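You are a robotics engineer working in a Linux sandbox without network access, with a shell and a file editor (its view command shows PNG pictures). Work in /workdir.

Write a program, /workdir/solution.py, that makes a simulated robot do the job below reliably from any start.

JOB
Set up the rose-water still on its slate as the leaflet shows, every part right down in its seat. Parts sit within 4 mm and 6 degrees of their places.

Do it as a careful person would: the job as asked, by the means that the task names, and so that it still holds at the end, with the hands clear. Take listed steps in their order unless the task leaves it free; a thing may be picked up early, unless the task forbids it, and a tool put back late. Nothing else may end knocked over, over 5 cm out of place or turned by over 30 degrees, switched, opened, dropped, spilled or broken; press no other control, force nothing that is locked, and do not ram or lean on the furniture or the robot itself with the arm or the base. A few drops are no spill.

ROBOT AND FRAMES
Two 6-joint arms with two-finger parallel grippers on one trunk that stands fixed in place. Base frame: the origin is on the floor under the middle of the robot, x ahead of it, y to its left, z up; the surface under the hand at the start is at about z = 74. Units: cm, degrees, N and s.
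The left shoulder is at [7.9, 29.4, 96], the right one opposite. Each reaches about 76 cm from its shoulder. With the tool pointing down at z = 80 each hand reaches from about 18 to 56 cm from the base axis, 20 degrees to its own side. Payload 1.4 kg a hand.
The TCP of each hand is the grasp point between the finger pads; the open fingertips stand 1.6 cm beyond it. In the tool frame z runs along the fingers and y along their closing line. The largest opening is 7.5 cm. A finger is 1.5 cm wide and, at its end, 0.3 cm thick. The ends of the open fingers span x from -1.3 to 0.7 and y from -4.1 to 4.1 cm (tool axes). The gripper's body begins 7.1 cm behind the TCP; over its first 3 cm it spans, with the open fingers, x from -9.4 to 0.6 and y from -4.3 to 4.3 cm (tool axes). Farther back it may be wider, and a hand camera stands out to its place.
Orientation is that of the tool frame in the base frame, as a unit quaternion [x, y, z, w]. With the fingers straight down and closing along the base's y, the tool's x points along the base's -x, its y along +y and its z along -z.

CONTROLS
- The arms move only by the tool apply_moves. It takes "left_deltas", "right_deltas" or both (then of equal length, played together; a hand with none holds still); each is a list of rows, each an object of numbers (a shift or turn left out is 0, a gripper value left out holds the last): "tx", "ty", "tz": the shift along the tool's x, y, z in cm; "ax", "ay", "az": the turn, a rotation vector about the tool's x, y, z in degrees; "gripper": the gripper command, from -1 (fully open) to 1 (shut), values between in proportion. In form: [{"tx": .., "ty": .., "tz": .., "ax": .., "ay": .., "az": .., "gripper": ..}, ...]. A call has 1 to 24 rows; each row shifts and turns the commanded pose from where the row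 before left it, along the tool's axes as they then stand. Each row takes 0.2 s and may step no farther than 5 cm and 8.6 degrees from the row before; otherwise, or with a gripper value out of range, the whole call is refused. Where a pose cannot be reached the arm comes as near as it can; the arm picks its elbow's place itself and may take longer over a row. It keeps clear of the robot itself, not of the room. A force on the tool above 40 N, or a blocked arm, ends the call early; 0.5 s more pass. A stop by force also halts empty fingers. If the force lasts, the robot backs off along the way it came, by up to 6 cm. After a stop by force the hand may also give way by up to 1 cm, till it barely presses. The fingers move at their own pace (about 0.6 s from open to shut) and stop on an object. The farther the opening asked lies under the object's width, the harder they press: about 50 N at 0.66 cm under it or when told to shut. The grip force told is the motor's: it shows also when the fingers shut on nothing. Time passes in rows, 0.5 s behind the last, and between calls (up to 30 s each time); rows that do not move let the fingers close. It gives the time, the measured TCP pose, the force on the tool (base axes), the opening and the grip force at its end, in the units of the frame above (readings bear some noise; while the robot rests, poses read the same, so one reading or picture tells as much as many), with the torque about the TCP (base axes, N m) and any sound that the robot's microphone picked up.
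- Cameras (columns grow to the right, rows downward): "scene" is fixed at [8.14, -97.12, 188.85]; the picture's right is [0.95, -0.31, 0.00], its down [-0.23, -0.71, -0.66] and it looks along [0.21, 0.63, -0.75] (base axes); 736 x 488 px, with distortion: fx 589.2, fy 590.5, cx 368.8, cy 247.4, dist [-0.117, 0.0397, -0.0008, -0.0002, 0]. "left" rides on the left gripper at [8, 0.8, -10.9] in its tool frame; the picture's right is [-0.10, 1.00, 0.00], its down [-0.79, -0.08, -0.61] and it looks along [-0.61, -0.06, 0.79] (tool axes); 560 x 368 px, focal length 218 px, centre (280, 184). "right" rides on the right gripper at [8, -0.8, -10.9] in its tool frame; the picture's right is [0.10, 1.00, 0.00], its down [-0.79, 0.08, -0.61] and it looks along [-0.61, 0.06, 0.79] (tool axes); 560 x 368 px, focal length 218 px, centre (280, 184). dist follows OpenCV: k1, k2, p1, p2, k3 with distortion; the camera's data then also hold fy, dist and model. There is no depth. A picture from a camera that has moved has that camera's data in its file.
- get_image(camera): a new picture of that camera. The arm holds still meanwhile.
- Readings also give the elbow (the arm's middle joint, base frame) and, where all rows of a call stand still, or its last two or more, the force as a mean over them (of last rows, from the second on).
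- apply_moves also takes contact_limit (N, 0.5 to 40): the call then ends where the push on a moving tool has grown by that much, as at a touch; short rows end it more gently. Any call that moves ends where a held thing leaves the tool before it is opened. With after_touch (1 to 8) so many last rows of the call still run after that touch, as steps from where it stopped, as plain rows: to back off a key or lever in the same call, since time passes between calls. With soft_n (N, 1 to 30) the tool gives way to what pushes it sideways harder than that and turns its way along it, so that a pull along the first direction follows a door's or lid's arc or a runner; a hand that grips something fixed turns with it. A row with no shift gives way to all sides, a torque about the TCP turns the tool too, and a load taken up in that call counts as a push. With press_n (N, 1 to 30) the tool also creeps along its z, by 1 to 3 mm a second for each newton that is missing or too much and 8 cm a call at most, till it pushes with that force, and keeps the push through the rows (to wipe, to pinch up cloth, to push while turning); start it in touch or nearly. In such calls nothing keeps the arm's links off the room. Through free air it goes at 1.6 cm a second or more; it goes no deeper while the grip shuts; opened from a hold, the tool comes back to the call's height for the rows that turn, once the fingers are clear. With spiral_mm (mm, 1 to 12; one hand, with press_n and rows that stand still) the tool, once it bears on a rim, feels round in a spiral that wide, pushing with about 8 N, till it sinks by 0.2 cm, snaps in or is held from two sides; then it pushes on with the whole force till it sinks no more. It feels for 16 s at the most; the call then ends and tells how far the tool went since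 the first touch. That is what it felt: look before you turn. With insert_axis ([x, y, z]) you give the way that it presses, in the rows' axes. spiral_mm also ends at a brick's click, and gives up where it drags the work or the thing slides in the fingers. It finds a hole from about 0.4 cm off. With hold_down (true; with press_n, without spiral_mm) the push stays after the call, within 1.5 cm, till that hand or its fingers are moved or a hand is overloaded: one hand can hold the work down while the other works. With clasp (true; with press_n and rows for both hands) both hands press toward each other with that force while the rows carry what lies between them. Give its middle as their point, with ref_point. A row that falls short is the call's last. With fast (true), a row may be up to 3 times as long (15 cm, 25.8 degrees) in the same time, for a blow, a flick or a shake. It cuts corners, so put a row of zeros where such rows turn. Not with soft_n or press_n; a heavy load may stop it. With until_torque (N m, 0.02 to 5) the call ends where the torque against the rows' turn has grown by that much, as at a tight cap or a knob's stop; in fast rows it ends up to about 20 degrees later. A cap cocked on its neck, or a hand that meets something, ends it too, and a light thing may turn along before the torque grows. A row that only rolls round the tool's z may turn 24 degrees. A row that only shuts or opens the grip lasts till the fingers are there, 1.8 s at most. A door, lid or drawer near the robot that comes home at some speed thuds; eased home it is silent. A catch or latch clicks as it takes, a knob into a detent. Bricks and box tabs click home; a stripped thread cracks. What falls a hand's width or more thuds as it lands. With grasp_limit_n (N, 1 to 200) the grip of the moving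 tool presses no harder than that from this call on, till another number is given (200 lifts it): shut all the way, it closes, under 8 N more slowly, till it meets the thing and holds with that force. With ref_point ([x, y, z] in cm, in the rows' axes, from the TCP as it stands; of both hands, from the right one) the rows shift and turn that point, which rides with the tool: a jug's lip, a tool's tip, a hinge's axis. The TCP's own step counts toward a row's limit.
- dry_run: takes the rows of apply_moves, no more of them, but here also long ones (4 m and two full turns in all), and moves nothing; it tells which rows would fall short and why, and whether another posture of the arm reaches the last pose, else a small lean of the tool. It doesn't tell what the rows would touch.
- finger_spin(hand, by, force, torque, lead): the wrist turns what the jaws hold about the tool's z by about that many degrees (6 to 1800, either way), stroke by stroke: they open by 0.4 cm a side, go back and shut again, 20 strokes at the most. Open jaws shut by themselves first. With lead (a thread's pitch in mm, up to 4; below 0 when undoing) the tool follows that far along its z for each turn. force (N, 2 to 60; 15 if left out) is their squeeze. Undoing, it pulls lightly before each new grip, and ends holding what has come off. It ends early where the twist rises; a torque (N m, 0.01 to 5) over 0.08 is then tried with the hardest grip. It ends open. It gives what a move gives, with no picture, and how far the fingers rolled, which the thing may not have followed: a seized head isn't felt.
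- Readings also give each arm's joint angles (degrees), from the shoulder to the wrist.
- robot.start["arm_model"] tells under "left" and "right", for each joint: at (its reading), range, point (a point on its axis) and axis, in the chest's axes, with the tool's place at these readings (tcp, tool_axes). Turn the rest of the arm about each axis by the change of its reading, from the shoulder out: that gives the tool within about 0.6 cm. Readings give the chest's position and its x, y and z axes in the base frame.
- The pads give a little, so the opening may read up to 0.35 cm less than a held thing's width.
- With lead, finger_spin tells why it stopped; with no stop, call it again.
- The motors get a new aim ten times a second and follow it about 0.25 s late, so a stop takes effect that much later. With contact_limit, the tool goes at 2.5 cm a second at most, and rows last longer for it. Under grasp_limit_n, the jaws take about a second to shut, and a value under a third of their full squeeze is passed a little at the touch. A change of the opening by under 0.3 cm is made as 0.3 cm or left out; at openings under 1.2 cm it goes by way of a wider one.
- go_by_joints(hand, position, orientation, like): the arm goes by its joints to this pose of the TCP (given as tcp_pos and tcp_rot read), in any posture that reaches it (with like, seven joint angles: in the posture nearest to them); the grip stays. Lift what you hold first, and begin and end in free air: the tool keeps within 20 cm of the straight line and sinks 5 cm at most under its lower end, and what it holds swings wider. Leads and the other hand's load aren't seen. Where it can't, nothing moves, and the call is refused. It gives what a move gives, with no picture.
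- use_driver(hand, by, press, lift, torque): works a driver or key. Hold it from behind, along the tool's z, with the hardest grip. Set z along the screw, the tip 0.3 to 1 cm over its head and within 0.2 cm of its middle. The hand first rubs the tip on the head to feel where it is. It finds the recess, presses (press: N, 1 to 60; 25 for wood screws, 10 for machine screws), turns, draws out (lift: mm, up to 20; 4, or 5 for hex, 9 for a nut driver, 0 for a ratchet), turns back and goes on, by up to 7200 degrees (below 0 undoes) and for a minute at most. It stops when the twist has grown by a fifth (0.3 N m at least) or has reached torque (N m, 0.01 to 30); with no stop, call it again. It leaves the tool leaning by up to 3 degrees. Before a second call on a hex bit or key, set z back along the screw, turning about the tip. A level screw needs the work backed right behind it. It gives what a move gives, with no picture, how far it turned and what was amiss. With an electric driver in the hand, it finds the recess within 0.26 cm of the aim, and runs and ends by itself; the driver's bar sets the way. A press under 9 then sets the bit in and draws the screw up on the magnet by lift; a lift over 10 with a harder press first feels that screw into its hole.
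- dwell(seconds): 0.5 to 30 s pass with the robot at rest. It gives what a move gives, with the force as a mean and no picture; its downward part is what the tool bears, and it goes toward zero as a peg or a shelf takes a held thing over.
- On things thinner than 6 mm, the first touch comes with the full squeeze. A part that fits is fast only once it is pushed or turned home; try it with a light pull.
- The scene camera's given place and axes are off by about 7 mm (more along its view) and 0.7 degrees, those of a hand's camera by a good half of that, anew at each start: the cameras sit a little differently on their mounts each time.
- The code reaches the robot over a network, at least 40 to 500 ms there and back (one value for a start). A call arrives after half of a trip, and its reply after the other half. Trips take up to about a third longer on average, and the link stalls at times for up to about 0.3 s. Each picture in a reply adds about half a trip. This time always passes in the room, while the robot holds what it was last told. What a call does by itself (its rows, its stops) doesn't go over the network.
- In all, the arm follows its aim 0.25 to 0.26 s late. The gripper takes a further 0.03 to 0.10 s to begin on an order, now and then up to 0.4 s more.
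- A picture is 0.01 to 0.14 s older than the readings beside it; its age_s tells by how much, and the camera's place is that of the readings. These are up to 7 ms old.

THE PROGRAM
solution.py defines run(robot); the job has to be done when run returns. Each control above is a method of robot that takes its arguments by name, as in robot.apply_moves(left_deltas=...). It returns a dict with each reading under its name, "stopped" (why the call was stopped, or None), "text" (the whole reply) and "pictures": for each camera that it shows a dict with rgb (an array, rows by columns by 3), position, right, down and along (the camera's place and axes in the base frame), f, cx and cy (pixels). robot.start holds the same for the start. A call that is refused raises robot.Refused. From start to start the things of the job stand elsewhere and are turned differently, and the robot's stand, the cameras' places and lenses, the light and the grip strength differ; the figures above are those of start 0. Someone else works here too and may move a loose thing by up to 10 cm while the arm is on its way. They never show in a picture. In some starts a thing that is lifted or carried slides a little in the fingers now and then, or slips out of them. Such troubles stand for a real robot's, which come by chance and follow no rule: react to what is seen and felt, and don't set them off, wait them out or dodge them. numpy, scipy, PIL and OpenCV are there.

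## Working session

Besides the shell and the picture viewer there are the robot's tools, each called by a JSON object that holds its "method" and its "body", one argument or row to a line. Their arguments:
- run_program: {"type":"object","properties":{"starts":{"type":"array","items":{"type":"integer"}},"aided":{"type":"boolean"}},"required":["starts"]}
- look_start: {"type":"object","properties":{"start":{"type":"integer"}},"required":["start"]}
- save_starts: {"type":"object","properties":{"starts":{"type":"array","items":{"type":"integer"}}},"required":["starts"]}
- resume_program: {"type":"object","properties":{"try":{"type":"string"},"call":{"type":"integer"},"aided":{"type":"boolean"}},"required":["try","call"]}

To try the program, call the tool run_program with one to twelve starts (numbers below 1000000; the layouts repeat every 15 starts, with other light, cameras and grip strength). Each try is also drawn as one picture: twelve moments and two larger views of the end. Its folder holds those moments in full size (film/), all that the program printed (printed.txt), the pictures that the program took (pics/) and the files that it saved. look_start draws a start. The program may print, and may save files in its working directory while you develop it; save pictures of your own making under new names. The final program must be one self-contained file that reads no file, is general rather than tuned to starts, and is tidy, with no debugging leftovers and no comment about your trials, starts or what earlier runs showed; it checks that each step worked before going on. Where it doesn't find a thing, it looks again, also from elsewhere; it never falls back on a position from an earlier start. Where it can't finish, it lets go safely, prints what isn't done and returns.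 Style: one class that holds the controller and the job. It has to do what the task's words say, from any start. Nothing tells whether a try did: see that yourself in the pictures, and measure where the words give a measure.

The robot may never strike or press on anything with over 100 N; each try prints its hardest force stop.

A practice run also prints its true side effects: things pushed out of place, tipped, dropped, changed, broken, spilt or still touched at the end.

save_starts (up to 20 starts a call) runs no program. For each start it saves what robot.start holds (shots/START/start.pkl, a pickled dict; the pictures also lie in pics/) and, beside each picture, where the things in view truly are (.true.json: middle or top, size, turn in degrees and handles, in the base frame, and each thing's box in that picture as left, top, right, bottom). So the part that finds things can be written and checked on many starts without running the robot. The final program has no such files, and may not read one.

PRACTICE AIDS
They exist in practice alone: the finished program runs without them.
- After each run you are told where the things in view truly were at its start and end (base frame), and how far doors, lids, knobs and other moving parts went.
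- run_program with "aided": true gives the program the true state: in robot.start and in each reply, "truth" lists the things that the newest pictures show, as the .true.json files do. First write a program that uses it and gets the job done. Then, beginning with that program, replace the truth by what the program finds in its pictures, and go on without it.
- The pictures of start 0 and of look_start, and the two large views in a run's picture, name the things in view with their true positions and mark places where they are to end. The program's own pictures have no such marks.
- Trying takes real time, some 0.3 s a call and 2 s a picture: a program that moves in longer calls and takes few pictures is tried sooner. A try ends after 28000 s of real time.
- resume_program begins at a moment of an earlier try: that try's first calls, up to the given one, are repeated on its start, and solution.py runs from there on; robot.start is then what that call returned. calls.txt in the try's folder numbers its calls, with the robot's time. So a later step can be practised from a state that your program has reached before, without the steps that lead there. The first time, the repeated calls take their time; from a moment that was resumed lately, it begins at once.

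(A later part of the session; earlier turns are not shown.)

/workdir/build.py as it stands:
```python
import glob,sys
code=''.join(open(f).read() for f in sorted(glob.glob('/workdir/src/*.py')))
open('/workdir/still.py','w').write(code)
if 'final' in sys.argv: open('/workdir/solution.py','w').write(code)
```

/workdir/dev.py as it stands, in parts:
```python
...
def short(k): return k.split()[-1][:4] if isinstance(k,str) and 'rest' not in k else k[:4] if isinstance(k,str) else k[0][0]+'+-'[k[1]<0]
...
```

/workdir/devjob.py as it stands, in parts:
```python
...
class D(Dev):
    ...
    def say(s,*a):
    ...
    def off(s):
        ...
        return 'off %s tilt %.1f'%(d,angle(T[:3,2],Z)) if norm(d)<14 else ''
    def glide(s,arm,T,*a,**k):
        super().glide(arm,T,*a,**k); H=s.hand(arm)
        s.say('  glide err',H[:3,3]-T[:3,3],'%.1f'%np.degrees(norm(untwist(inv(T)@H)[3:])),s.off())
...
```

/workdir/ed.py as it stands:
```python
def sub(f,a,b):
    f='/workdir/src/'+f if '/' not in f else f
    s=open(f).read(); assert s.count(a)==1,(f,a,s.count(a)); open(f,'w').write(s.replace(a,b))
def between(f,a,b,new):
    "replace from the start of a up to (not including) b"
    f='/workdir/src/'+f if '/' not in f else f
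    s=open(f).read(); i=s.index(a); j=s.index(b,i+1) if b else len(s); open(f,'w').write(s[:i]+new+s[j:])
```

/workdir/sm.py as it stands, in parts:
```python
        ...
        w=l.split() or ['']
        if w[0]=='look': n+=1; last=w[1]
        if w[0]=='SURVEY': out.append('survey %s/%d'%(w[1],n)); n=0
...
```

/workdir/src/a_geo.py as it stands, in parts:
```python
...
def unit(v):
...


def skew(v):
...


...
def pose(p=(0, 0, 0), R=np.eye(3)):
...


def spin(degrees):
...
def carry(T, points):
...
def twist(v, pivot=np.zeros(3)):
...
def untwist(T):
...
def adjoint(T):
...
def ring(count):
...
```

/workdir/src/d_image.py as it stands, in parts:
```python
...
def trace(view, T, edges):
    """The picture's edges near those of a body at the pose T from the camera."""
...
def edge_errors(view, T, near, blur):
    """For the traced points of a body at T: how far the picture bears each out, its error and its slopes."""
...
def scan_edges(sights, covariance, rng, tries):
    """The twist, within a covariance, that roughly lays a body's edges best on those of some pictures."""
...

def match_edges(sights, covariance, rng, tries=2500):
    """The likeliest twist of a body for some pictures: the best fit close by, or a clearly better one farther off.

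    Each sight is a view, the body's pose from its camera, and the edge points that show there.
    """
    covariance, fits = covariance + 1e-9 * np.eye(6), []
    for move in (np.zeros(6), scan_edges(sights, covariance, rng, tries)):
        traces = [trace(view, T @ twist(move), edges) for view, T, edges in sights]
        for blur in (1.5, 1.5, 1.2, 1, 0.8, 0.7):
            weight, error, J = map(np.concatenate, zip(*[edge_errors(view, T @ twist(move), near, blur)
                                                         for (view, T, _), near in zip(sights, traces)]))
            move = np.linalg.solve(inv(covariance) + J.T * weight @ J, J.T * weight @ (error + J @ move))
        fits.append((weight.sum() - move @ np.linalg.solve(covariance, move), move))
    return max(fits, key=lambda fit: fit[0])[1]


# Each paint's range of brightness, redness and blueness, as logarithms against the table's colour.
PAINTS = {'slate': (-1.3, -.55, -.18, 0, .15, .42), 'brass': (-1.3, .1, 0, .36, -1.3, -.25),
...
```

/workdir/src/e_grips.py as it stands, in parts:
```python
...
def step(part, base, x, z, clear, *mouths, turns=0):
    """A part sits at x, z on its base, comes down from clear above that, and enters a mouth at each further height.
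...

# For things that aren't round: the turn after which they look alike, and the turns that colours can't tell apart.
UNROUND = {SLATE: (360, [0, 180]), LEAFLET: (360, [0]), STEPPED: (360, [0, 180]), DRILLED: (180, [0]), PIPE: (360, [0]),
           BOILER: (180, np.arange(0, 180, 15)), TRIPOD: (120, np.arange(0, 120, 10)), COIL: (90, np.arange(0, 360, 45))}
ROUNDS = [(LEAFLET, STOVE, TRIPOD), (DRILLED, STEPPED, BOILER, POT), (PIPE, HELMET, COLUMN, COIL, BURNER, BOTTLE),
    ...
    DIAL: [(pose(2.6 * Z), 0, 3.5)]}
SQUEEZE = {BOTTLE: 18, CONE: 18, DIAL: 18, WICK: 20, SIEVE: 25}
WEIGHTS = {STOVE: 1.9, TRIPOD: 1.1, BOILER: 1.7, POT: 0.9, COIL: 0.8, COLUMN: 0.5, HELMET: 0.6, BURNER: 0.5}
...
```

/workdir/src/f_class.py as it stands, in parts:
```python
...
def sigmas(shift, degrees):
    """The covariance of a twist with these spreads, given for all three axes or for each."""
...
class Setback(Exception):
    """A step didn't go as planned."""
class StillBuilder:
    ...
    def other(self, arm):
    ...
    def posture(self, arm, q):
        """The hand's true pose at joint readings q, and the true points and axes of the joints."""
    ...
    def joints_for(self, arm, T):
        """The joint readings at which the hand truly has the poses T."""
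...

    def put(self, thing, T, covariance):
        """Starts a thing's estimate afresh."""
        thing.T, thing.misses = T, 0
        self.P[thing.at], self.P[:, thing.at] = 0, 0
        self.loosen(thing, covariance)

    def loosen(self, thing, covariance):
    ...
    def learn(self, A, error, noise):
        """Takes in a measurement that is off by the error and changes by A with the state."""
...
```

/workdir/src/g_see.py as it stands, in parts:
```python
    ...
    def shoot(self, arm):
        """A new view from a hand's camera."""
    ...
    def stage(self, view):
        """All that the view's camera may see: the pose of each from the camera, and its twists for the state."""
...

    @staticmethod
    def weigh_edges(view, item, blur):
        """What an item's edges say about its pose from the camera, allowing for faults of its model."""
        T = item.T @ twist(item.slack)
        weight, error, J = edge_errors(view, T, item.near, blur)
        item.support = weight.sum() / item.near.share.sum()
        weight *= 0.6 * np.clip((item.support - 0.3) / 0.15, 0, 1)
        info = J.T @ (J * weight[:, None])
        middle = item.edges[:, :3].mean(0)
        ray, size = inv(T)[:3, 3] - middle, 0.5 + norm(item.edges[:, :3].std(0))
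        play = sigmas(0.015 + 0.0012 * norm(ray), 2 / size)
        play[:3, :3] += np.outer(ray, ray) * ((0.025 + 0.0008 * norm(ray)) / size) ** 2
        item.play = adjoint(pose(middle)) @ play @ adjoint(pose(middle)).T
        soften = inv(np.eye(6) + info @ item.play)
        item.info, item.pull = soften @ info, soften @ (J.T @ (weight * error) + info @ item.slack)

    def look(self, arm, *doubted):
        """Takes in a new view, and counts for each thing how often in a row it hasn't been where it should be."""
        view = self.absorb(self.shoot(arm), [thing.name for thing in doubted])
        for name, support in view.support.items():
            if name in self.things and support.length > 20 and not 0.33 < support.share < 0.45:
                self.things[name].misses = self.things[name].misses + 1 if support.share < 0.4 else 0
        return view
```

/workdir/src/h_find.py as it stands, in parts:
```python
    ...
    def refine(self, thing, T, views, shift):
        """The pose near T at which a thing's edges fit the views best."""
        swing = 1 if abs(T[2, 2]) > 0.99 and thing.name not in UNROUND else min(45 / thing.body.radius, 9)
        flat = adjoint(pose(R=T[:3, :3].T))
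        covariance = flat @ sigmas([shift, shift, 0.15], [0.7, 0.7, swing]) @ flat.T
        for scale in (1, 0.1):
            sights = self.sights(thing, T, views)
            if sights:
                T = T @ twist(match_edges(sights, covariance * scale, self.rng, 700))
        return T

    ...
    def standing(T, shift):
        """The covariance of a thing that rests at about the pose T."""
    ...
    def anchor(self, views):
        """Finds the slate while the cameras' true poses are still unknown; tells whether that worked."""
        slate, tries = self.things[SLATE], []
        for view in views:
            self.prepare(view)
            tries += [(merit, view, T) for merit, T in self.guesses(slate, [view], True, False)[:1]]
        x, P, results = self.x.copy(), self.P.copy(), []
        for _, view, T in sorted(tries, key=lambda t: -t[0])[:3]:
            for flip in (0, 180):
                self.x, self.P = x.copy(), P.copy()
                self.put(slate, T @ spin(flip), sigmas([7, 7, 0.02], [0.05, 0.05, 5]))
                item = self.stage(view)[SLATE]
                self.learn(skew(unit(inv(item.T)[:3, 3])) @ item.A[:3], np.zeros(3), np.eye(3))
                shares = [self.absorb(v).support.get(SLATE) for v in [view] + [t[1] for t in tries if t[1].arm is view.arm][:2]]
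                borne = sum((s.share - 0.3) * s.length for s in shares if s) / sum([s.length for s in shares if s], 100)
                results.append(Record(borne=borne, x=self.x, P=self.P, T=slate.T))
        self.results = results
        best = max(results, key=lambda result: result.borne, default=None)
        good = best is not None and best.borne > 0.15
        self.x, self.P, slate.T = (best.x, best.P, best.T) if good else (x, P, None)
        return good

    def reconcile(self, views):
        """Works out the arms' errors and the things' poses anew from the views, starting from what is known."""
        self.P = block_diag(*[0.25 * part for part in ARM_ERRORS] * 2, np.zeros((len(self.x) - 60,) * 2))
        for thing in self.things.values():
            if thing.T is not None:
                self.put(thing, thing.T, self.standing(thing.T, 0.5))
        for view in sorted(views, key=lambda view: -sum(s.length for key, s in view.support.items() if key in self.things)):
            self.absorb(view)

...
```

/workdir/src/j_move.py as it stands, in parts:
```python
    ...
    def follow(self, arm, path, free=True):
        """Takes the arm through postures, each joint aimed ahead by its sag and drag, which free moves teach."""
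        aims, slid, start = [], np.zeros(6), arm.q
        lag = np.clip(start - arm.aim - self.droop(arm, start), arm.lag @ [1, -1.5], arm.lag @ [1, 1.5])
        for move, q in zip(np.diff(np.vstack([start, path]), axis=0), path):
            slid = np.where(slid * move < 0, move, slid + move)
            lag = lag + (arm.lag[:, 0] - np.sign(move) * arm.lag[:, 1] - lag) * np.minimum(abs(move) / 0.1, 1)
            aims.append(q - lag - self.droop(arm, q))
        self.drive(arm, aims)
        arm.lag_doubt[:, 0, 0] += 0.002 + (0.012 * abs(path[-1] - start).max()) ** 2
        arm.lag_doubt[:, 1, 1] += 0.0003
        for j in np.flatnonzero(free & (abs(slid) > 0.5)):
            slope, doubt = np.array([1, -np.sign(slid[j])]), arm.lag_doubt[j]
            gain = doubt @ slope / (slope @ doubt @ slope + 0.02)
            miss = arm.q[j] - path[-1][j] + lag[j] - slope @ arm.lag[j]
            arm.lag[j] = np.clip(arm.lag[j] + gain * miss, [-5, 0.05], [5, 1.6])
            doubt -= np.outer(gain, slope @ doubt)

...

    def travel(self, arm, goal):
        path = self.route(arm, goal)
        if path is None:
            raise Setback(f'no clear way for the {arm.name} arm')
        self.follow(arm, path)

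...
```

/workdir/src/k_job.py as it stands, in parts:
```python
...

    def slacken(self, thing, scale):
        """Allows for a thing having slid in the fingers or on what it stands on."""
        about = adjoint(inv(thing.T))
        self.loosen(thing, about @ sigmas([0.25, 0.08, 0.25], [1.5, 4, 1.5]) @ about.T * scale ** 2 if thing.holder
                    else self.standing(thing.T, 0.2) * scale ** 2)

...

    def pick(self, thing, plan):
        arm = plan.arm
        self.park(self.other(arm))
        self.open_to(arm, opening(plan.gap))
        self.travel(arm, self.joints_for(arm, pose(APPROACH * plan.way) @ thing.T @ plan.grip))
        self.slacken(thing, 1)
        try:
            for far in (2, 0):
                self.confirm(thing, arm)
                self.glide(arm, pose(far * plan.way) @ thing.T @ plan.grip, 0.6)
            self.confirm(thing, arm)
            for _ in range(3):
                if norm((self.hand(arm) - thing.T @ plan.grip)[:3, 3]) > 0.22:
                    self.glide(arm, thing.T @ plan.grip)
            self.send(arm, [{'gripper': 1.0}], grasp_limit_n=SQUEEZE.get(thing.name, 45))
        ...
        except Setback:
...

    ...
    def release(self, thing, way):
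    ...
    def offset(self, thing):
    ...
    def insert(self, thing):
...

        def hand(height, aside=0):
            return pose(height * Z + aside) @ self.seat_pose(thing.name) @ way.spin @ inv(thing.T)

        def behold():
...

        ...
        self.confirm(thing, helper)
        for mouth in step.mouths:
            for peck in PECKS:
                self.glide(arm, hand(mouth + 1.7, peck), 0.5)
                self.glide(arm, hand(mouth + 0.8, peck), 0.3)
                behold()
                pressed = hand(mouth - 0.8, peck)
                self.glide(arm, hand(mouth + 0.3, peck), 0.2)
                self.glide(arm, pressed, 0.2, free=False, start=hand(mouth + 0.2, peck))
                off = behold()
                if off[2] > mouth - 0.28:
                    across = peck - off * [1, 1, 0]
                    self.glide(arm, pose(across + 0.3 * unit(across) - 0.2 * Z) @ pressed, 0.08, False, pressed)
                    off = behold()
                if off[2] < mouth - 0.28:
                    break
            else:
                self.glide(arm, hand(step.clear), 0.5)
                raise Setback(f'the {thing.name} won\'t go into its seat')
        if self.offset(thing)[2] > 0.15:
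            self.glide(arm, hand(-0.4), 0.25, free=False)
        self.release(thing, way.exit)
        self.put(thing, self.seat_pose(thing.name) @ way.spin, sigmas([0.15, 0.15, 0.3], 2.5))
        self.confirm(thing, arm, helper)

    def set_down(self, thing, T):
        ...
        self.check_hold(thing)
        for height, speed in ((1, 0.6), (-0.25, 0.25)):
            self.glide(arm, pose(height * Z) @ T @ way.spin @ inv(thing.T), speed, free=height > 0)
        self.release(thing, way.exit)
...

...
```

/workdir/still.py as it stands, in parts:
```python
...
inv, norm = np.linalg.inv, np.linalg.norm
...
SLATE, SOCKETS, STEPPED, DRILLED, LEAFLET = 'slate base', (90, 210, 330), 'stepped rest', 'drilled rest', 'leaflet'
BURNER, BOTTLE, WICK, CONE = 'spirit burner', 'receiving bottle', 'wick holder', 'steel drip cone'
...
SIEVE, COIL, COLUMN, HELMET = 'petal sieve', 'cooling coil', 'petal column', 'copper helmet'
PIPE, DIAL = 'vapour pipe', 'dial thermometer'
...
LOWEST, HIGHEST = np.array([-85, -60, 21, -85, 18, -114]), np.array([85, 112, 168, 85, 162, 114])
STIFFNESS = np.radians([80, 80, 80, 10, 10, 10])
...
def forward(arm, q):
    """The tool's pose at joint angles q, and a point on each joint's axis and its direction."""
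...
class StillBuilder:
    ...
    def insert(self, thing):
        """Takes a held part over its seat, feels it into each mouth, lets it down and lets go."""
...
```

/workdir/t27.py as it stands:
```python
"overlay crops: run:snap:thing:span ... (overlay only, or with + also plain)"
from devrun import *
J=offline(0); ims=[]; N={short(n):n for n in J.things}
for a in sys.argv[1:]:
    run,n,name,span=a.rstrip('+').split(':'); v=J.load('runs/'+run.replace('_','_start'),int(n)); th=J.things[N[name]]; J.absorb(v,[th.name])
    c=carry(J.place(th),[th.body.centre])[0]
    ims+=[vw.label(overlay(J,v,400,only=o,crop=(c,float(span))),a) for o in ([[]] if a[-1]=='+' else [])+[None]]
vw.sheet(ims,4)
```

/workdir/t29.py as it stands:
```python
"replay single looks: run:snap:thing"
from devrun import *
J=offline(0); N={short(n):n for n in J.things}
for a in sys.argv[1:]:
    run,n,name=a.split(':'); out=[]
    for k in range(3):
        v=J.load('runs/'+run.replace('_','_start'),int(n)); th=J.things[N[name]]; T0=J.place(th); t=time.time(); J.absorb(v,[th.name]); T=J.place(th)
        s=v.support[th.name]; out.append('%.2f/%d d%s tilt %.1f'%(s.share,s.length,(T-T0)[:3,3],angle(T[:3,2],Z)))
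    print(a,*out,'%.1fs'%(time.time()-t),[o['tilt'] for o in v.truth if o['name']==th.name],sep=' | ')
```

```bash
cd /workdir && python3 sm.py 020 | cut -c1-900; cat vw.py; cat t17.py
```

```text
020_start18 survey 160/0 burn:l1.1/34=12 bott:l0.5/50 [the receiving bottle isn't where it was@28] LOSE-bott bott:l0.5/44=12 hold:r2.8/49=14 cone:r1.3/50=12 ring:l0.9/40=12 trip:r0.5/35 [the black tripod won't go into its seat@136]=63 boil:l1.8/39=16 pot:r0.9/34=18 siev:l1.4/34=12 coil:r1.0/45S [the cooling coil isn't where it was@199] LOSE-coil coil:r0.1/28S coil:r3.7/34=16 colu:l1.1/39=12 helm:l0.7/35=12 pipe:l0.5/39=12 ther:l0.6/44=14 ther:l0.1/43 [the dial thermometer isn't where it was@279] LOSE-ther GIVEUP
020_start19 survey 162/0 burn:r1.4/44=24 bott:r0.4/45=14 hold:r2.6/49=36 cone:r3.1/54=12 ring:l1.5/44=12 trip:r0.3/35=12 boil:l2.4/54=12 pot:r0.8/29=18 siev:l1.9/50=12 coil:r0.2/51=18 colu:l1.5/54=14 helm:l1.3/60=12 pipe:r0.5/44=12 ther:r5.0/59=12
020_start20 survey 155/0 colu:r1.7/54S [the right arm was stopped: stopped in row 6 (right hand): the@18] LOSE-colu burn:l1.5/39 [the left arm was stopped: stopped in row 6 (left hand): the he@38] LOSE-burn burn:l1.4/34=12 bott:r0.3/40=59 bott:r0.3/40 [the receiving bottle won't go into its seat@182]=84 hold:r2.0/50 [the right arm was stopped: stopped in row 5 (right hand): the@218] LOSE-hold GIVEUP
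020_start21 survey 151/0 burn:l1.1/40=12 bott:r0.3/40=12 hold:r2.0/45=14 cone:r1.4/50=13 ring:l0.6/35 [the black stove ring isn't where it was@69] LOSE-stov ring:l0.6/35=12 trip:r0.4/35=13 boil:l1.6/39=12 pot:r0.6/29=18 siev:l1.7/44=14 coil:r1.4/59=16 colu:l2.9/64=14 helm:l0.8/45=12 pipe:r0.3/40=14 ther:r5.0/60=12
020_start22 survey 147/0 burn:l1.0/39=18 bott:r0.3/39=14 hold:r2.6/55=12 cone:r1.3/45 [the right hand can't reach there@62]=14 ring:l0.8/34=12 trip:r0.3/30=12 boil:l1.5/44=12 pot:r0.5/29=12 siev:l1.4/40=12 coil:r1.5/59=17 colu:l1.2/44=14 helm:l0.8/45=14 pipe:r0.3/44 [the right arm was stopped: stopped in row 6 (right hand): the@180] LOSE-pipe pipe:l0.5/51 [the vapour pipe isn't where it was@186] LOSE-pipe pipe:r0.4/44 [the vapour pipe isn't where it was@192] LOSE-pipe pipe:r0.3/44 [the vapour pipe isn't where it was@212] LOSE-pipe GIVEUP
020_start23 survey 255/14 burn:l1.5/45=12 bott:r0.5/50=12 hold:r3.0/54=21 GIVEUP
from kin import *
import pickle
def virt(c,target,span,n=360,interp=cv2.INTER_CUBIC):
    "upright virtual view centred on target; span in cm at the target's distance"
    p=np.array(c['position']); a=np.array(target)-p; D=np.linalg.norm(a); a/=D
    r=unit(np.cross(a,[0,0,1])); d=np.cross(a,r)
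    u,v=np.meshgrid(*[(np.arange(n)-n/2+.5)*span/n]*2)
    m=proj(c,p+D*a+u[...,None]*r+v[...,None]*d).reshape(n,n,2).astype(np.float32)
    im=cv2.remap(np.ascontiguousarray(c['rgb'][...,::-1]),m[...,0],m[...,1],interp)
    return im,dict(position=p,right=r,down=d,along=a,f=D*n/span,cx=n/2-.5,cy=n/2-.5)
def sheet(ims,cols,path='v/a.png'):
    ims=list(ims)
    while len(ims)%cols: ims.append(ims[0]*0)
    cv2.imwrite(path,np.vstack([np.hstack(ims[i:i+cols]) for i in range(0,len(ims),cols)]))
def label(im,t): 
    im=np.ascontiguousarray(im); cv2.putText(im,t,(3,13),0,.45,(0,0,0),3); cv2.putText(im,t,(3,13),0,.45,(255,255,255),1); return im
"detector without truth"
from devrun import *
cv2.setNumThreads(1)
for run in sys.argv[1:]:
    s=int(run.split('start')[1]); J=offline(s%15); V=[J.load(run,n,n==3) for n in range(3,17)]
    st,TT=pickle.load(open(run+'/cal.pkl','rb'))
    t=time.time(); J.take_stock(V); print(run,'%.0fs'%(time.time()-t),'anchor',np.array([r.borne for r in J.results]))
    names=[n for n in TT if J.things[n].T is not None]
    c=np.array([carry(J.things[n].T,[J.things[n].body.centre])[0] for n in names]); e=np.array([TT[n]['centre'] for n in names])
    a,b=c[:,:2]@[1,1j],e[:,:2]@[1,1j]; ok=abs(a-b)<4
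    r=(np.conj(a[ok]-a[ok].mean())*(b[ok]-b[ok].mean())).sum(); d=abs((a-a[ok].mean())*r/abs(r)-(b-b[ok].mean()))
    print('   shift',np.round(a[ok].mean()-b[ok].mean(),2),' '.join('%s %.2f'%(short(n),x) for n,x in zip(names,d) if x>.12),'MISSING',[n for n,t in J.things.items() if t.T is None])
    pickle.dump(J.state(),open(run+'/found.pkl','wb'))
    0 and print('   views',' '.join('%.2f'%np.average([x.share for x in v.support.values()],weights=[x.length for x in v.support.values()]) for v in V))
    print('   last',' '.join('%s %.2f/%.2f'%(short(o.thing.name),o.merit,o.rating) for o in J.offers if o.rating>.25),flush=True)
```

```bash
cd /workdir && cat > /tmp/e.py <<'EOF'
import sys; sys.path.insert(0,'/workdir')
from ed import *
between('d_image.py','def match_edges','# Each paint','''def polish(sights, covariance, move):
    """The best fit of a body's edges close to a twist: the twist, its merit and the share of edges borne out."""
    traces = [trace(view, T @ twist(move), edges) for view, T, edges in sights]
    for blur in (1.5, 1.5, 1.2, 1, 0.8, 0.7):
        weight, error, J = map(np.concatenate, zip(*[edge_errors(view, T @ twist(move), near, blur)
                                                     for (view, T, _), near in zip(sights, traces)]))
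        move = np.linalg.solve(inv(covariance) + J.T * weight @ J, J.T * weight @ (error + J @ move))
    return Record(move=move, merit=weight.sum() - move @ np.linalg.solve(covariance, move),
                  share=weight.sum() / sum(near.share.sum() for near in traces))


def match_edges(sights, covariance, rng, tries=2500, scans=4):
    """The likeliest twist of a body for some pictures: the best fit close by, or a clearly better one farther off.

    Each sight is a view, the body's pose from its camera, and the edge points that show there.
    """
    covariance = covariance + 1e-9 * np.eye(6)
    best = polish(sights, covariance, np.zeros(6))
    for _ in range(scans):
        found = polish(sights, covariance, scan_edges(sights, covariance, rng, tries))
        best = max(best, found, key=lambda fit: fit.merit)
        if best.share > 0.58:
            break
    return best.move


''')
sub('h_find.py','self.rng, 700))','self.rng, 700, 1))')
EOF
python3 /tmp/e.py; python3 build.py; python3 t29.py 020_18:87:trip 020_20:59:bott 020_20:62:bott 020_18:271:ther 020_18:194:coil 020_20:215:hold; grep -n "look 8[3-9] " runs/020_start18/log.txt
```

```text
020_18:87:trip | 0.61/388 d[ 0.21 -0.16 -0.12] tilt 0.8 | 0.61/388 d[ 0.2  -0.16 -0.12] tilt 0.8 | 0.61/386 d[ 0.2  -0.15 -0.12] tilt 0.8 | 1.3s | [1]
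020_20:59:bott | 0.59/106 d[0.06 0.04 0.05] tilt 1.1 | 0.59/106 d[0.06 0.04 0.05] tilt 1.1 | 0.59/106 d[0.06 0.04 0.05] tilt 1.1 | 0.6s | [1]
020_20:62:bott | 0.61/105 d[-0.02 -0.07 -0.07] tilt 0.6 | 0.61/105 d[-0.02 -0.07 -0.07] tilt 0.6 | 0.61/105 d[-0.02 -0.07 -0.07] tilt 0.6 | 0.4s | [1]
020_18:271:ther | 0.63/37 d[-0.   -0.01 -0.06] tilt 1.0 | 0.63/37 d[-0.   -0.01 -0.06] tilt 1.0 | 0.63/37 d[-0.   -0.01 -0.06] tilt 1.0 | 0.3s | [0]
020_18:194:coil | 0.40/283 d[ 0.01 -0.01 -0.05] tilt 126.3 | 0.40/283 d[ 0.01 -0.01 -0.05] tilt 126.3 | 0.40/283 d[ 0.01 -0.01 -0.05] tilt 126.3 | 0.1s | [126]
020_20:215:hold | 0.49/36 d[-0.08  0.    0.  ] tilt 1.1 | 0.49/36 d[-0.08  0.    0.  ] tilt 1.1 | 0.49/36 d[-0.08  0.    0.  ] tilt 1.1 | 0.5s | [9]
143: look 83 r 0.62/385  true c[50.8, -35.8, 79.9] foot 74.0 tilt 0
145: look 84 r 0.63/393  true c[50.8, -35.8, 79.9] foot 74.0 tilt 0
147: look 85 r 0.62/412  true c[50.8, -35.8, 79.9] foot 74.0 tilt 0
150: look 86 r 0.48/406  true c[50.9, -35.9, 83.3] foot 77.3 tilt 1
153: look 87 r 0.49/408 off [-0.42 -0.11 10.82] tilt 0.5 true c[54.6, 1.3, 92.5] foot 86.4 tilt 1
154: look 88 l 0.64/49 off [-0.39  0.03 10.73] tilt 0.6 true c[54.6, 1.3, 92.4] foot 86.4 tilt 1
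157: look 89 r 0.47/403 off [0.06 0.09 1.49] tilt 0.3 true c[55.0, 1.5, 83.1] foot 77.1 tilt 1
```

```bash
cd /workdir && python3 t27.py 020_18:194:coil:16+ 020_20:215:hold:8+ && sed -n '/look 18[5-9] /,/look 210 /p' runs/020_start18/log.txt | cut -c1-260 | grep -v glide | head -50
```

```text
 look 185 r 0.62/24 off [0.05 0.15 4.2 ] tilt 0.3 true c[54.8, 17.7, 95.5] foot 94.0 tilt 0
 look 186 l 0.63/85 off [-0.1   0.07  2.76] tilt 0.2 true c[54.7, 17.6, 93.9] foot 92.5 tilt 0
 look 187 r 0.66/24 off [-0.07  0.05  2.74] tilt 0.2 true c[54.7, 17.6, 93.9] foot 92.5 tilt 0
 look 188 l 0.72/46 off [-0.05  0.03  1.01] tilt 0.5 true c[54.8, 17.5, 92.2] foot 90.8 tilt 0
 look 189 r 0.73/13 off [-0.04  0.03  1.02] tilt 0.5 true c[54.8, 17.6, 92.2] foot 90.8 tilt 0
 look 190 l 0.69/44 off [-0.02  0.01  0.03] tilt 0.8 true c[54.9, 17.5, 91.2] foot 89.8 tilt 0
 look 191 r 0.58/12 off [-0.01  0.    0.01] tilt 0.7 true c[54.9, 17.5, 91.2] foot 89.8 tilt 0
DONE petal sieve off [-0.01  0.    0.01] tilt 0.7
PICK cooling coil right cost 1.0 pitch 45 staged 1 t=821
 look 192 r 0.62/255  true c[67.2, -46.8, 78.3] foot 71.5 tilt 126
 look 193 r 0.65/276  true c[67.2, -46.8, 78.3] foot 71.5 tilt 126
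 look 194 r 0.40/283  true c[67.2, -46.8, 78.3] foot 71.5 tilt 126
 look 195 r 0.65/283  true c[67.2, -46.8, 78.3] foot 71.5 tilt 126
 look 196 r 0.64/278  true c[66.6, -46.5, 81.3] foot 74.4 tilt 126
 width 0.84 gap 0.86
SET_DOWN cooling coil [ 38.42 -37.81  81.53] [-0.41 -0.71 -0.57]
 look 197 r 0.64/269  true c[37.8, -41.8, 82.4] foot 75.1 tilt 125
 look 198 r 0.00/254  true c[39.9, -49.3, 78.3] foot 70.9 tilt 127 coil:0.00/254
 look 199 r 0.01/260  true c[35.7, -52.8, 78.3] foot 71.0 tilt 127 coil:0.01/260
SETBACK the cooling coil isn't where it was
LOSE cooling coil [ 38.58 -37.81  81.53] [35.7, -52.8, 78.3]
 look 200 r  
 look 201 r  
 look 202 r  
SEARCH [ 36.19 -42.05  74.  ] True [('coil', [42.9, -51.1, 81.5], 125, 0.38, 0.49, True), ('coil', [34.9, -47.5, 85.7], 179, 0.31, 0.14, False), ('coil', [32.7, -46.0, 77.4], 89, 0.31, 0.29, False), ('coil', [30.9, -51.2, 81.6], 124, 0.29, 0.13, False), ('coil
PICK cooling coil right cost 0.1 pitch 28 staged 1 t=915
 look 203 r 0.63/251  true c[40.0, -49.1, 78.3] foot 70.8 tilt 127
 look 204 r 0.63/278  true c[40.0, -49.1, 78.3] foot 70.8 tilt 127
 look 205 r 0.64/288  true c[40.0, -49.1, 78.3] foot 70.8 tilt 127
 look 206 r 0.61/273  true c[39.9, -49.0, 82.0] foot 74.5 tilt 126
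 width 0.8 gap 0.86
SET_DOWN cooling coil [ 36.   -46.84  81.53] [ 0.    0.82 -0.57]
 look 207 r 0.59/270  true c[37.3, -42.0, 81.9] foot 74.6 tilt 125
 look 208 r 0.62/250  true c[37.2, -41.8, 78.3] foot 70.7 tilt 127
PICK cooling coil right cost 3.7 pitch 34 staged 0 t=964
 look 209 r 0.69/274  true c[37.2, -41.8, 78.3] foot 70.7 tilt 127
 look 210 r 0.66/304  true c[37.2, -41.8, 78.3] foot 70.7 tilt 127
```

View /workdir/v/a.png

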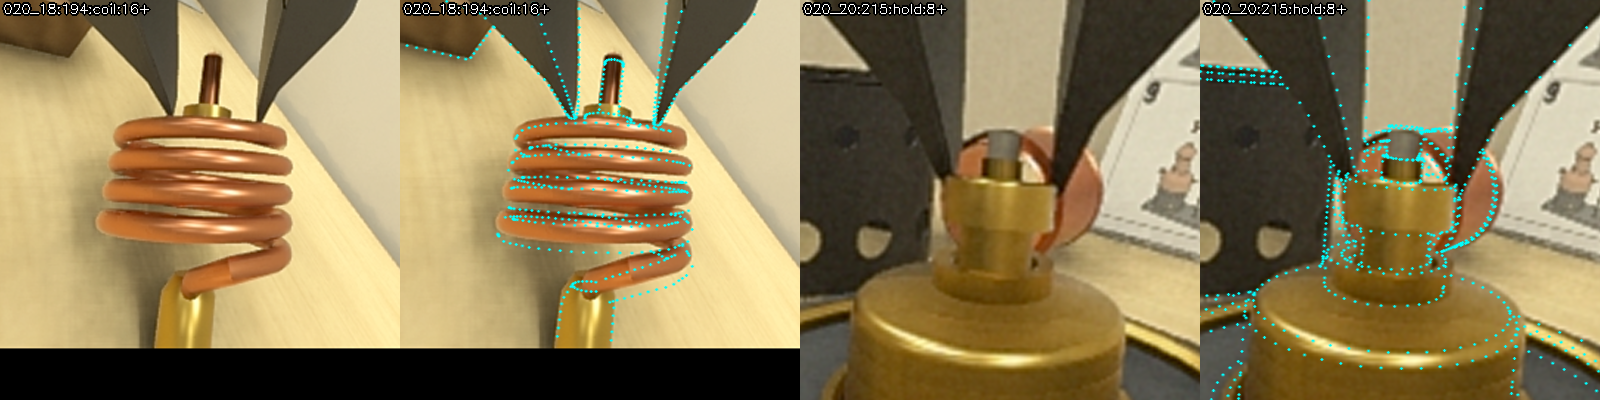

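```bash
cd /workdir && cat > /tmp/e.py <<'EOF'
import sys; sys.path.insert(0,'/workdir')
from ed import *
sub('f_class.py','''    def put(self, thing, T, covariance):''','''    def belief(self):
        """A copy of the whole estimate, to go back to."""
        return self.x.copy(), self.P.copy(), [t.T for t in self.things.values()], [arm.seen_at for arm in self.arms]

    def believe(self, belief):
        self.x, self.P = belief[0].copy(), belief[1].copy()
        for thing, T in zip(self.things.values(), belief[2]):
            thing.T = T
        for arm, T in zip(self.arms, belief[3]):
            arm.seen_at = T

    def put(self, thing, T, covariance):''')
between('g_see.py','    def look(self','','''    def tally(self, support):
        """Counts for each thing how often in a row it hasn't been where it should be."""
        for name, seen in support.items():
            if name in self.things and seen.length > 20 and not 0.33 < seen.share < 0.45:
                self.things[name].misses = self.things[name].misses + 1 if seen.share < 0.4 else 0

    def look(self, arm):
        view = self.absorb(self.shoot(arm))
        self.tally(view.support)
        return view

    def slacken(self, thing, scale):
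        """Allows for a thing having slid in the fingers or on what it stands on."""
        if thing.holder:
            about = adjoint(inv(thing.T))
            slack = about @ sigmas([0.25, 0.08, 0.25], [1.5, 4, 1.5]) @ about.T
        else:
            slack = self.standing(thing.T, 0.2) + (scale > 1) * sigmas(0.06, 1.5)
        self.loosen(thing, slack * scale ** 2)

    def confirm(self, thing, *arms):
        """Looks at a thing, which has to be about where it is thought to be; a poor fit is tried with more slack."""
        views, before, fits = [self.shoot(arm) for arm in arms], self.belief(), []
        for scale, order in ((0, 1), (2, 1), (4, -1)):
            self.believe(before)
            self.slacken(thing, scale)
            supports = [self.absorb(view, [thing.name]).support for view in views[::order]]
            seen = [s[thing.name] for s in supports if thing.name in s] or [Record(share=0.5, length=1)]
            share = np.average([s.share for s in seen], weights=[s.length ** 0.5 for s in seen])
            fits.append(Record(merit=share - 0.02 * scale, belief=self.belief(), supports=supports))
            if all(s.share > 0.56 - 1.2 / s.length for s in seen):
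                break
        best = max(fits, key=lambda fit: fit.merit)
        self.believe(best.belief if best.merit > 0.37 else before)
        for support in best.supports:
            self.tally(support)
        if best.merit <= 0.37:
            thing.misses = 2
            raise Setback(f'the {thing.name} isn\\'t where it was')
        return best
''')
between('k_job.py','    def slacken','    def pick','')
between('h_find.py','        x, P, results = self.x','    def reconcile','''        before, results = self.belief(), [(0.15, self.belief())]
        for _, view, T in sorted(tries, key=lambda t: -t[0])[:3]:
            for flip in (0, 180):
                self.believe(before)
                self.put(slate, T @ spin(flip), sigmas([7, 7, 0.02], [0.05, 0.05, 5]))
                item = self.stage(view)[SLATE]
                self.learn(skew(unit(inv(item.T)[:3, 3])) @ item.A[:3], np.zeros(3), np.eye(3))
                same_arm = [view] + [other for _, other, _ in tries if other.arm is view.arm][:2]
                seen = [s for s in (self.absorb(other).support.get(SLATE) for other in same_arm) if s]
                borne = sum((s.share - 0.3) * s.length for s in seen) / sum([s.length for s in seen], 100)
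                results.append((borne, self.belief()))
        self.believe(max(results, key=lambda result: result[0])[1])
        return slate.T is not None

''')
# vertical push
between('j_move.py','    @staticmethod\n    def droop','        aims, slid','''    @staticmethod
    def droop(arm, q, push=0):
        """How far the weight of what the hand holds bends each joint, where its seat bears so many newtons."""
        if not arm.held:
            return 0
        T, points, axes = forward(arm, q)
        levers = carry(T @ arm.held.T, [arm.held.body.centre]) - points
        return (axes * np.cross(levers, 0.01 * (push - WEIGHTS.get(arm.held.name, 0.3)) * Z)).sum(1) / STIFFNESS

    def follow(self, arm, path, push=None):
        """Takes the arm through postures, each joint aimed ahead by its sag and drag, which free moves teach.

        A move that may meet something has a downward push in newtons for each posture.
        """
''')
sub('j_move.py','''        for move, q in zip(np.diff(np.vstack([start, path]), axis=0), path):''','''        for move, q, load in zip(np.diff(np.vstack([start, path]), axis=0), path, push or [0] * len(path)):''')
sub('j_move.py','self.droop(arm, q))\n        self.drive','self.droop(arm, q, load))\n        self.drive')
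sub('j_move.py','np.flatnonzero(free & (abs(slid) > 0.5))','np.flatnonzero((push is None) & (abs(slid) > 0.5))')
between('j_move.py','    def glide','    def travel','''    def postures(self, arm, poses):
        path = self.joints_for(arm, np.array(poses))
        if not (abs(path - (LOWEST + HIGHEST) / 2) < (HIGHEST - LOWEST) / 2 + 3).all():
            raise Setback(f'the {arm.name} hand can\\'t reach there')
        return path

    def glide(self, arm, T, speed=0.7, push=None):
        """Takes the hand straight to the pose T, by so many cm a row; there it may push down with some newtons."""
        start = self.hand(arm)
        move = untwist(inv(start) @ T)
        count = int(max(norm(move[:3]), 14 * norm(move[3:])) / speed) + 2
        shares = list(1 - (1 - np.arange(1, count + 1) / count) ** 1.3) + [1, 1] * bool(push)
        path = self.postures(arm, [start @ twist(move * share) for share in shares])
        self.follow(arm, path, push and [0] * count + [push / 2, push])

''')
between('k_job.py','        for mouth in step.mouths:','        self.release(thing, way.exit)\n        self.put(thing, self.seat','''        for mouth in step.mouths:
            for _ in range(4):
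                self.glide(arm, hand(mouth + 1.7), 0.5)
                self.glide(arm, hand(mouth + 0.8), 0.3)
                behold()
                self.glide(arm, hand(mouth + 0.3), 0.2)
                low = hand(mouth - 0.25)
                self.glide(arm, low, 0.15, PUSH)
                for radius in RUBS:
                    if self.offset(thing)[2] > mouth - 0.35:
                        circle = pose(radius * ring(10)[np.arange(11) % 10]) @ low
                        self.follow(arm, self.postures(arm, circle), [PUSH] * len(circle))
                if behold()[2] < mouth - 0.3:
                    break
            else:
                self.glide(arm, hand(step.clear), 0.5)
                raise Setback(f'the {thing.name} won\\'t go into its seat')
        self.glide(arm, hand(-0.05), 0.2, PUSH)
''')
sub('k_job.py','''        def hand(height, aside=0):
            return pose(height * Z + aside) @''','''        def hand(height):
            return pose(height * Z) @''')
sub('k_job.py','''        for height, speed in ((1, 0.6), (-0.25, 0.25)):
            self.glide(arm, pose(height * Z) @ T @ way.spin @ inv(thing.T), speed, free=height > 0)''','''        for height, speed, push in ((1, 0.6, None), (-0.1, 0.25, PUSH)):
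            self.glide(arm, pose(height * Z) @ T @ way.spin @ inv(thing.T), speed, push)''')
between('e_grips.py','PECKS =','\n\n# For things','PUSH, RUBS = 1.0, (0.17, 0.33)')
sub('e_grips.py','SQUEEZE = {BOTTLE: 18, CONE: 18, DIAL: 18, WICK: 20, SIEVE: 25}','SQUEEZE = {BOTTLE: 32, CONE: 22, DIAL: 25, WICK: 35, SIEVE: 35}')
f='/workdir/devjob.py'
between(f,'    def look(s','    def pick','''    def tell(s,n,arms,sups,t=None):
        e=''
        if t and t.name in s.truth and t.T is not None: e='true c%s foot %.1f tilt %s'%(s.truth[t.name]['centre'],s.truth[t.name]['foot_top_z'][0],s.truth[t.name]['tilt'])
        bad=[short(k)+':%.2f/%d'%(x.share,x.length) for sp in sups for k,x in sp.items() if k in s.things and x.share<.33 and x.length>20]
        s.say(' look',n,''.join(a.name[0] for a in arms),*['%.2f/%d'%(sp[t.name].share,sp[t.name].length) for sp in sups if t and t.name in sp],s.off(),e,*bad)
    def look(s,arm):
        v=super().look(arm); s.tell(v.n,[arm],[v.support]); return v
    def absorb(s,v,*a):
        s.lastsup=getattr(s,'lastsup',[])[-5:]+[super().absorb(v,*a).support]; return v
    def confirm(s,t,*arms):
        s.lastsup=[]
        try: b=super().confirm(t,*arms)
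        except Setback: s.tell(s.nshot,arms,s.lastsup,t); raise
        s.tell('%d%s'%(s.nshot,'*'*(len(s.lastsup)//len(arms)-1)),arms,b.supports,t); return b
    def follow(s,arm,path,push=None):
        super().follow(arm,path,push)
        if push and len(push)==11 and push[0]: s.say('  rub',s.off())
''')
sub('/workdir/sm.py',"n+=1; last=w[1]","n+=len(w[2]); last=w[1]")
sub('/workdir/t17.py',",'anchor',np.array([r.borne for r in J.results])","")
EOF
python3 /tmp/e.py; python3 build.py; ls runs/*/cal.pkl; (python3 t17.py runs/008_start2 runs/008_start5 runs/009_start11 runs/009_start13 > o1.txt 2>&1 &) ; python3 t17.py runs/009_start19 runs/009_start27 runs/009_start3 runs/009_start8 > o2.txt 2>&1; sleep 20; cat o1.txt o2.txt
```

```text
runs/008_start2/cal.pkl
runs/008_start5/cal.pkl
runs/009_start11/cal.pkl
runs/009_start13/cal.pkl
runs/009_start19/cal.pkl
runs/009_start27/cal.pkl
runs/009_start3/cal.pkl
runs/009_start8/cal.pkl
runs/008_start2 88s
   shift (0.54-0.59j) cone 0.21 MISSING []
   last siev 0.47/0.63 cone 0.27/0.49 cone 0.23/0.29 cone 0.23/0.26 cone 0.21/0.36 ther 0.39/0.47 ther 0.39/0.32 ther 0.38/0.37 ther 0.35/0.31 hold 0.40/0.45
runs/008_start5 83s
   shift (-0.46+0.53j) burn 0.13 helm 0.13 MISSING []
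   last siev 0.42/0.61 cone 0.27/0.32 cone 0.27/0.52 cone 0.23/0.29 cone 0.21/0.26 ther 0.42/0.49 ther 0.36/0.39 ther 0.35/0.26 ther 0.35/0.26 hold 0.40/0.48
runs/009_start11 77s
   shift (0.08+0.1j) burn 0.12 boil 0.17 colu 0.17 helm 0.23 bott 0.15 cone 0.23 trip 0.15 coil 0.20 ther 0.17 MISSING []
   last siev 0.44/0.54 cone 0.34/0.27 cone 0.30/0.52 ther 0.44/0.42 ther 0.40/0.39 hold 0.40/0.44
runs/009_start13 84s
   shift (-0.87+0.61j) trip 0.17 coil 0.31 MISSING []
   last cone 0.25/0.53
runs/009_start19 91s
   shift (0.81-0.19j) cone 0.13 MISSING []
   last siev 0.43/0.60 cone 0.27/0.55 cone 0.26/0.31 ther 0.36/0.41 ther 0.33/0.49 ther 0.27/0.31 hold 0.40/0.50
runs/009_start27 86s
   shift (0.16-0.21j) ring 0.14 MISSING []
   last siev 0.50/0.56 cone 0.24/0.32 cone 0.24/0.54 ther 0.33/0.57 ther 0.29/0.28 hold 0.40/0.49
runs/009_start3 74s
   shift (-1.04-0.33j) ring 0.15 cone 0.15 coil 0.29 step 0.13 dril 0.13 MISSING []
   last siev 0.43/0.61 cone 0.29/0.48 ther 0.43/0.51 ther 0.38/0.41 ther 0.33/0.26 ther 0.32/0.28 hold 0.40/0.46
runs/009_start8 81s
   shift (0.59+0.15j) hold 0.13 colu 0.13 helm 0.14 coil 0.17 dril 0.12 MISSING ['steel drip cone']
   last cone 0.24/0.26
```

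```bash
cd /workdir; cat solution.py
```

```text
import sys; sys.path.insert(0,'/workdir')
from devjob import *
def run(robot): main(robot)
```

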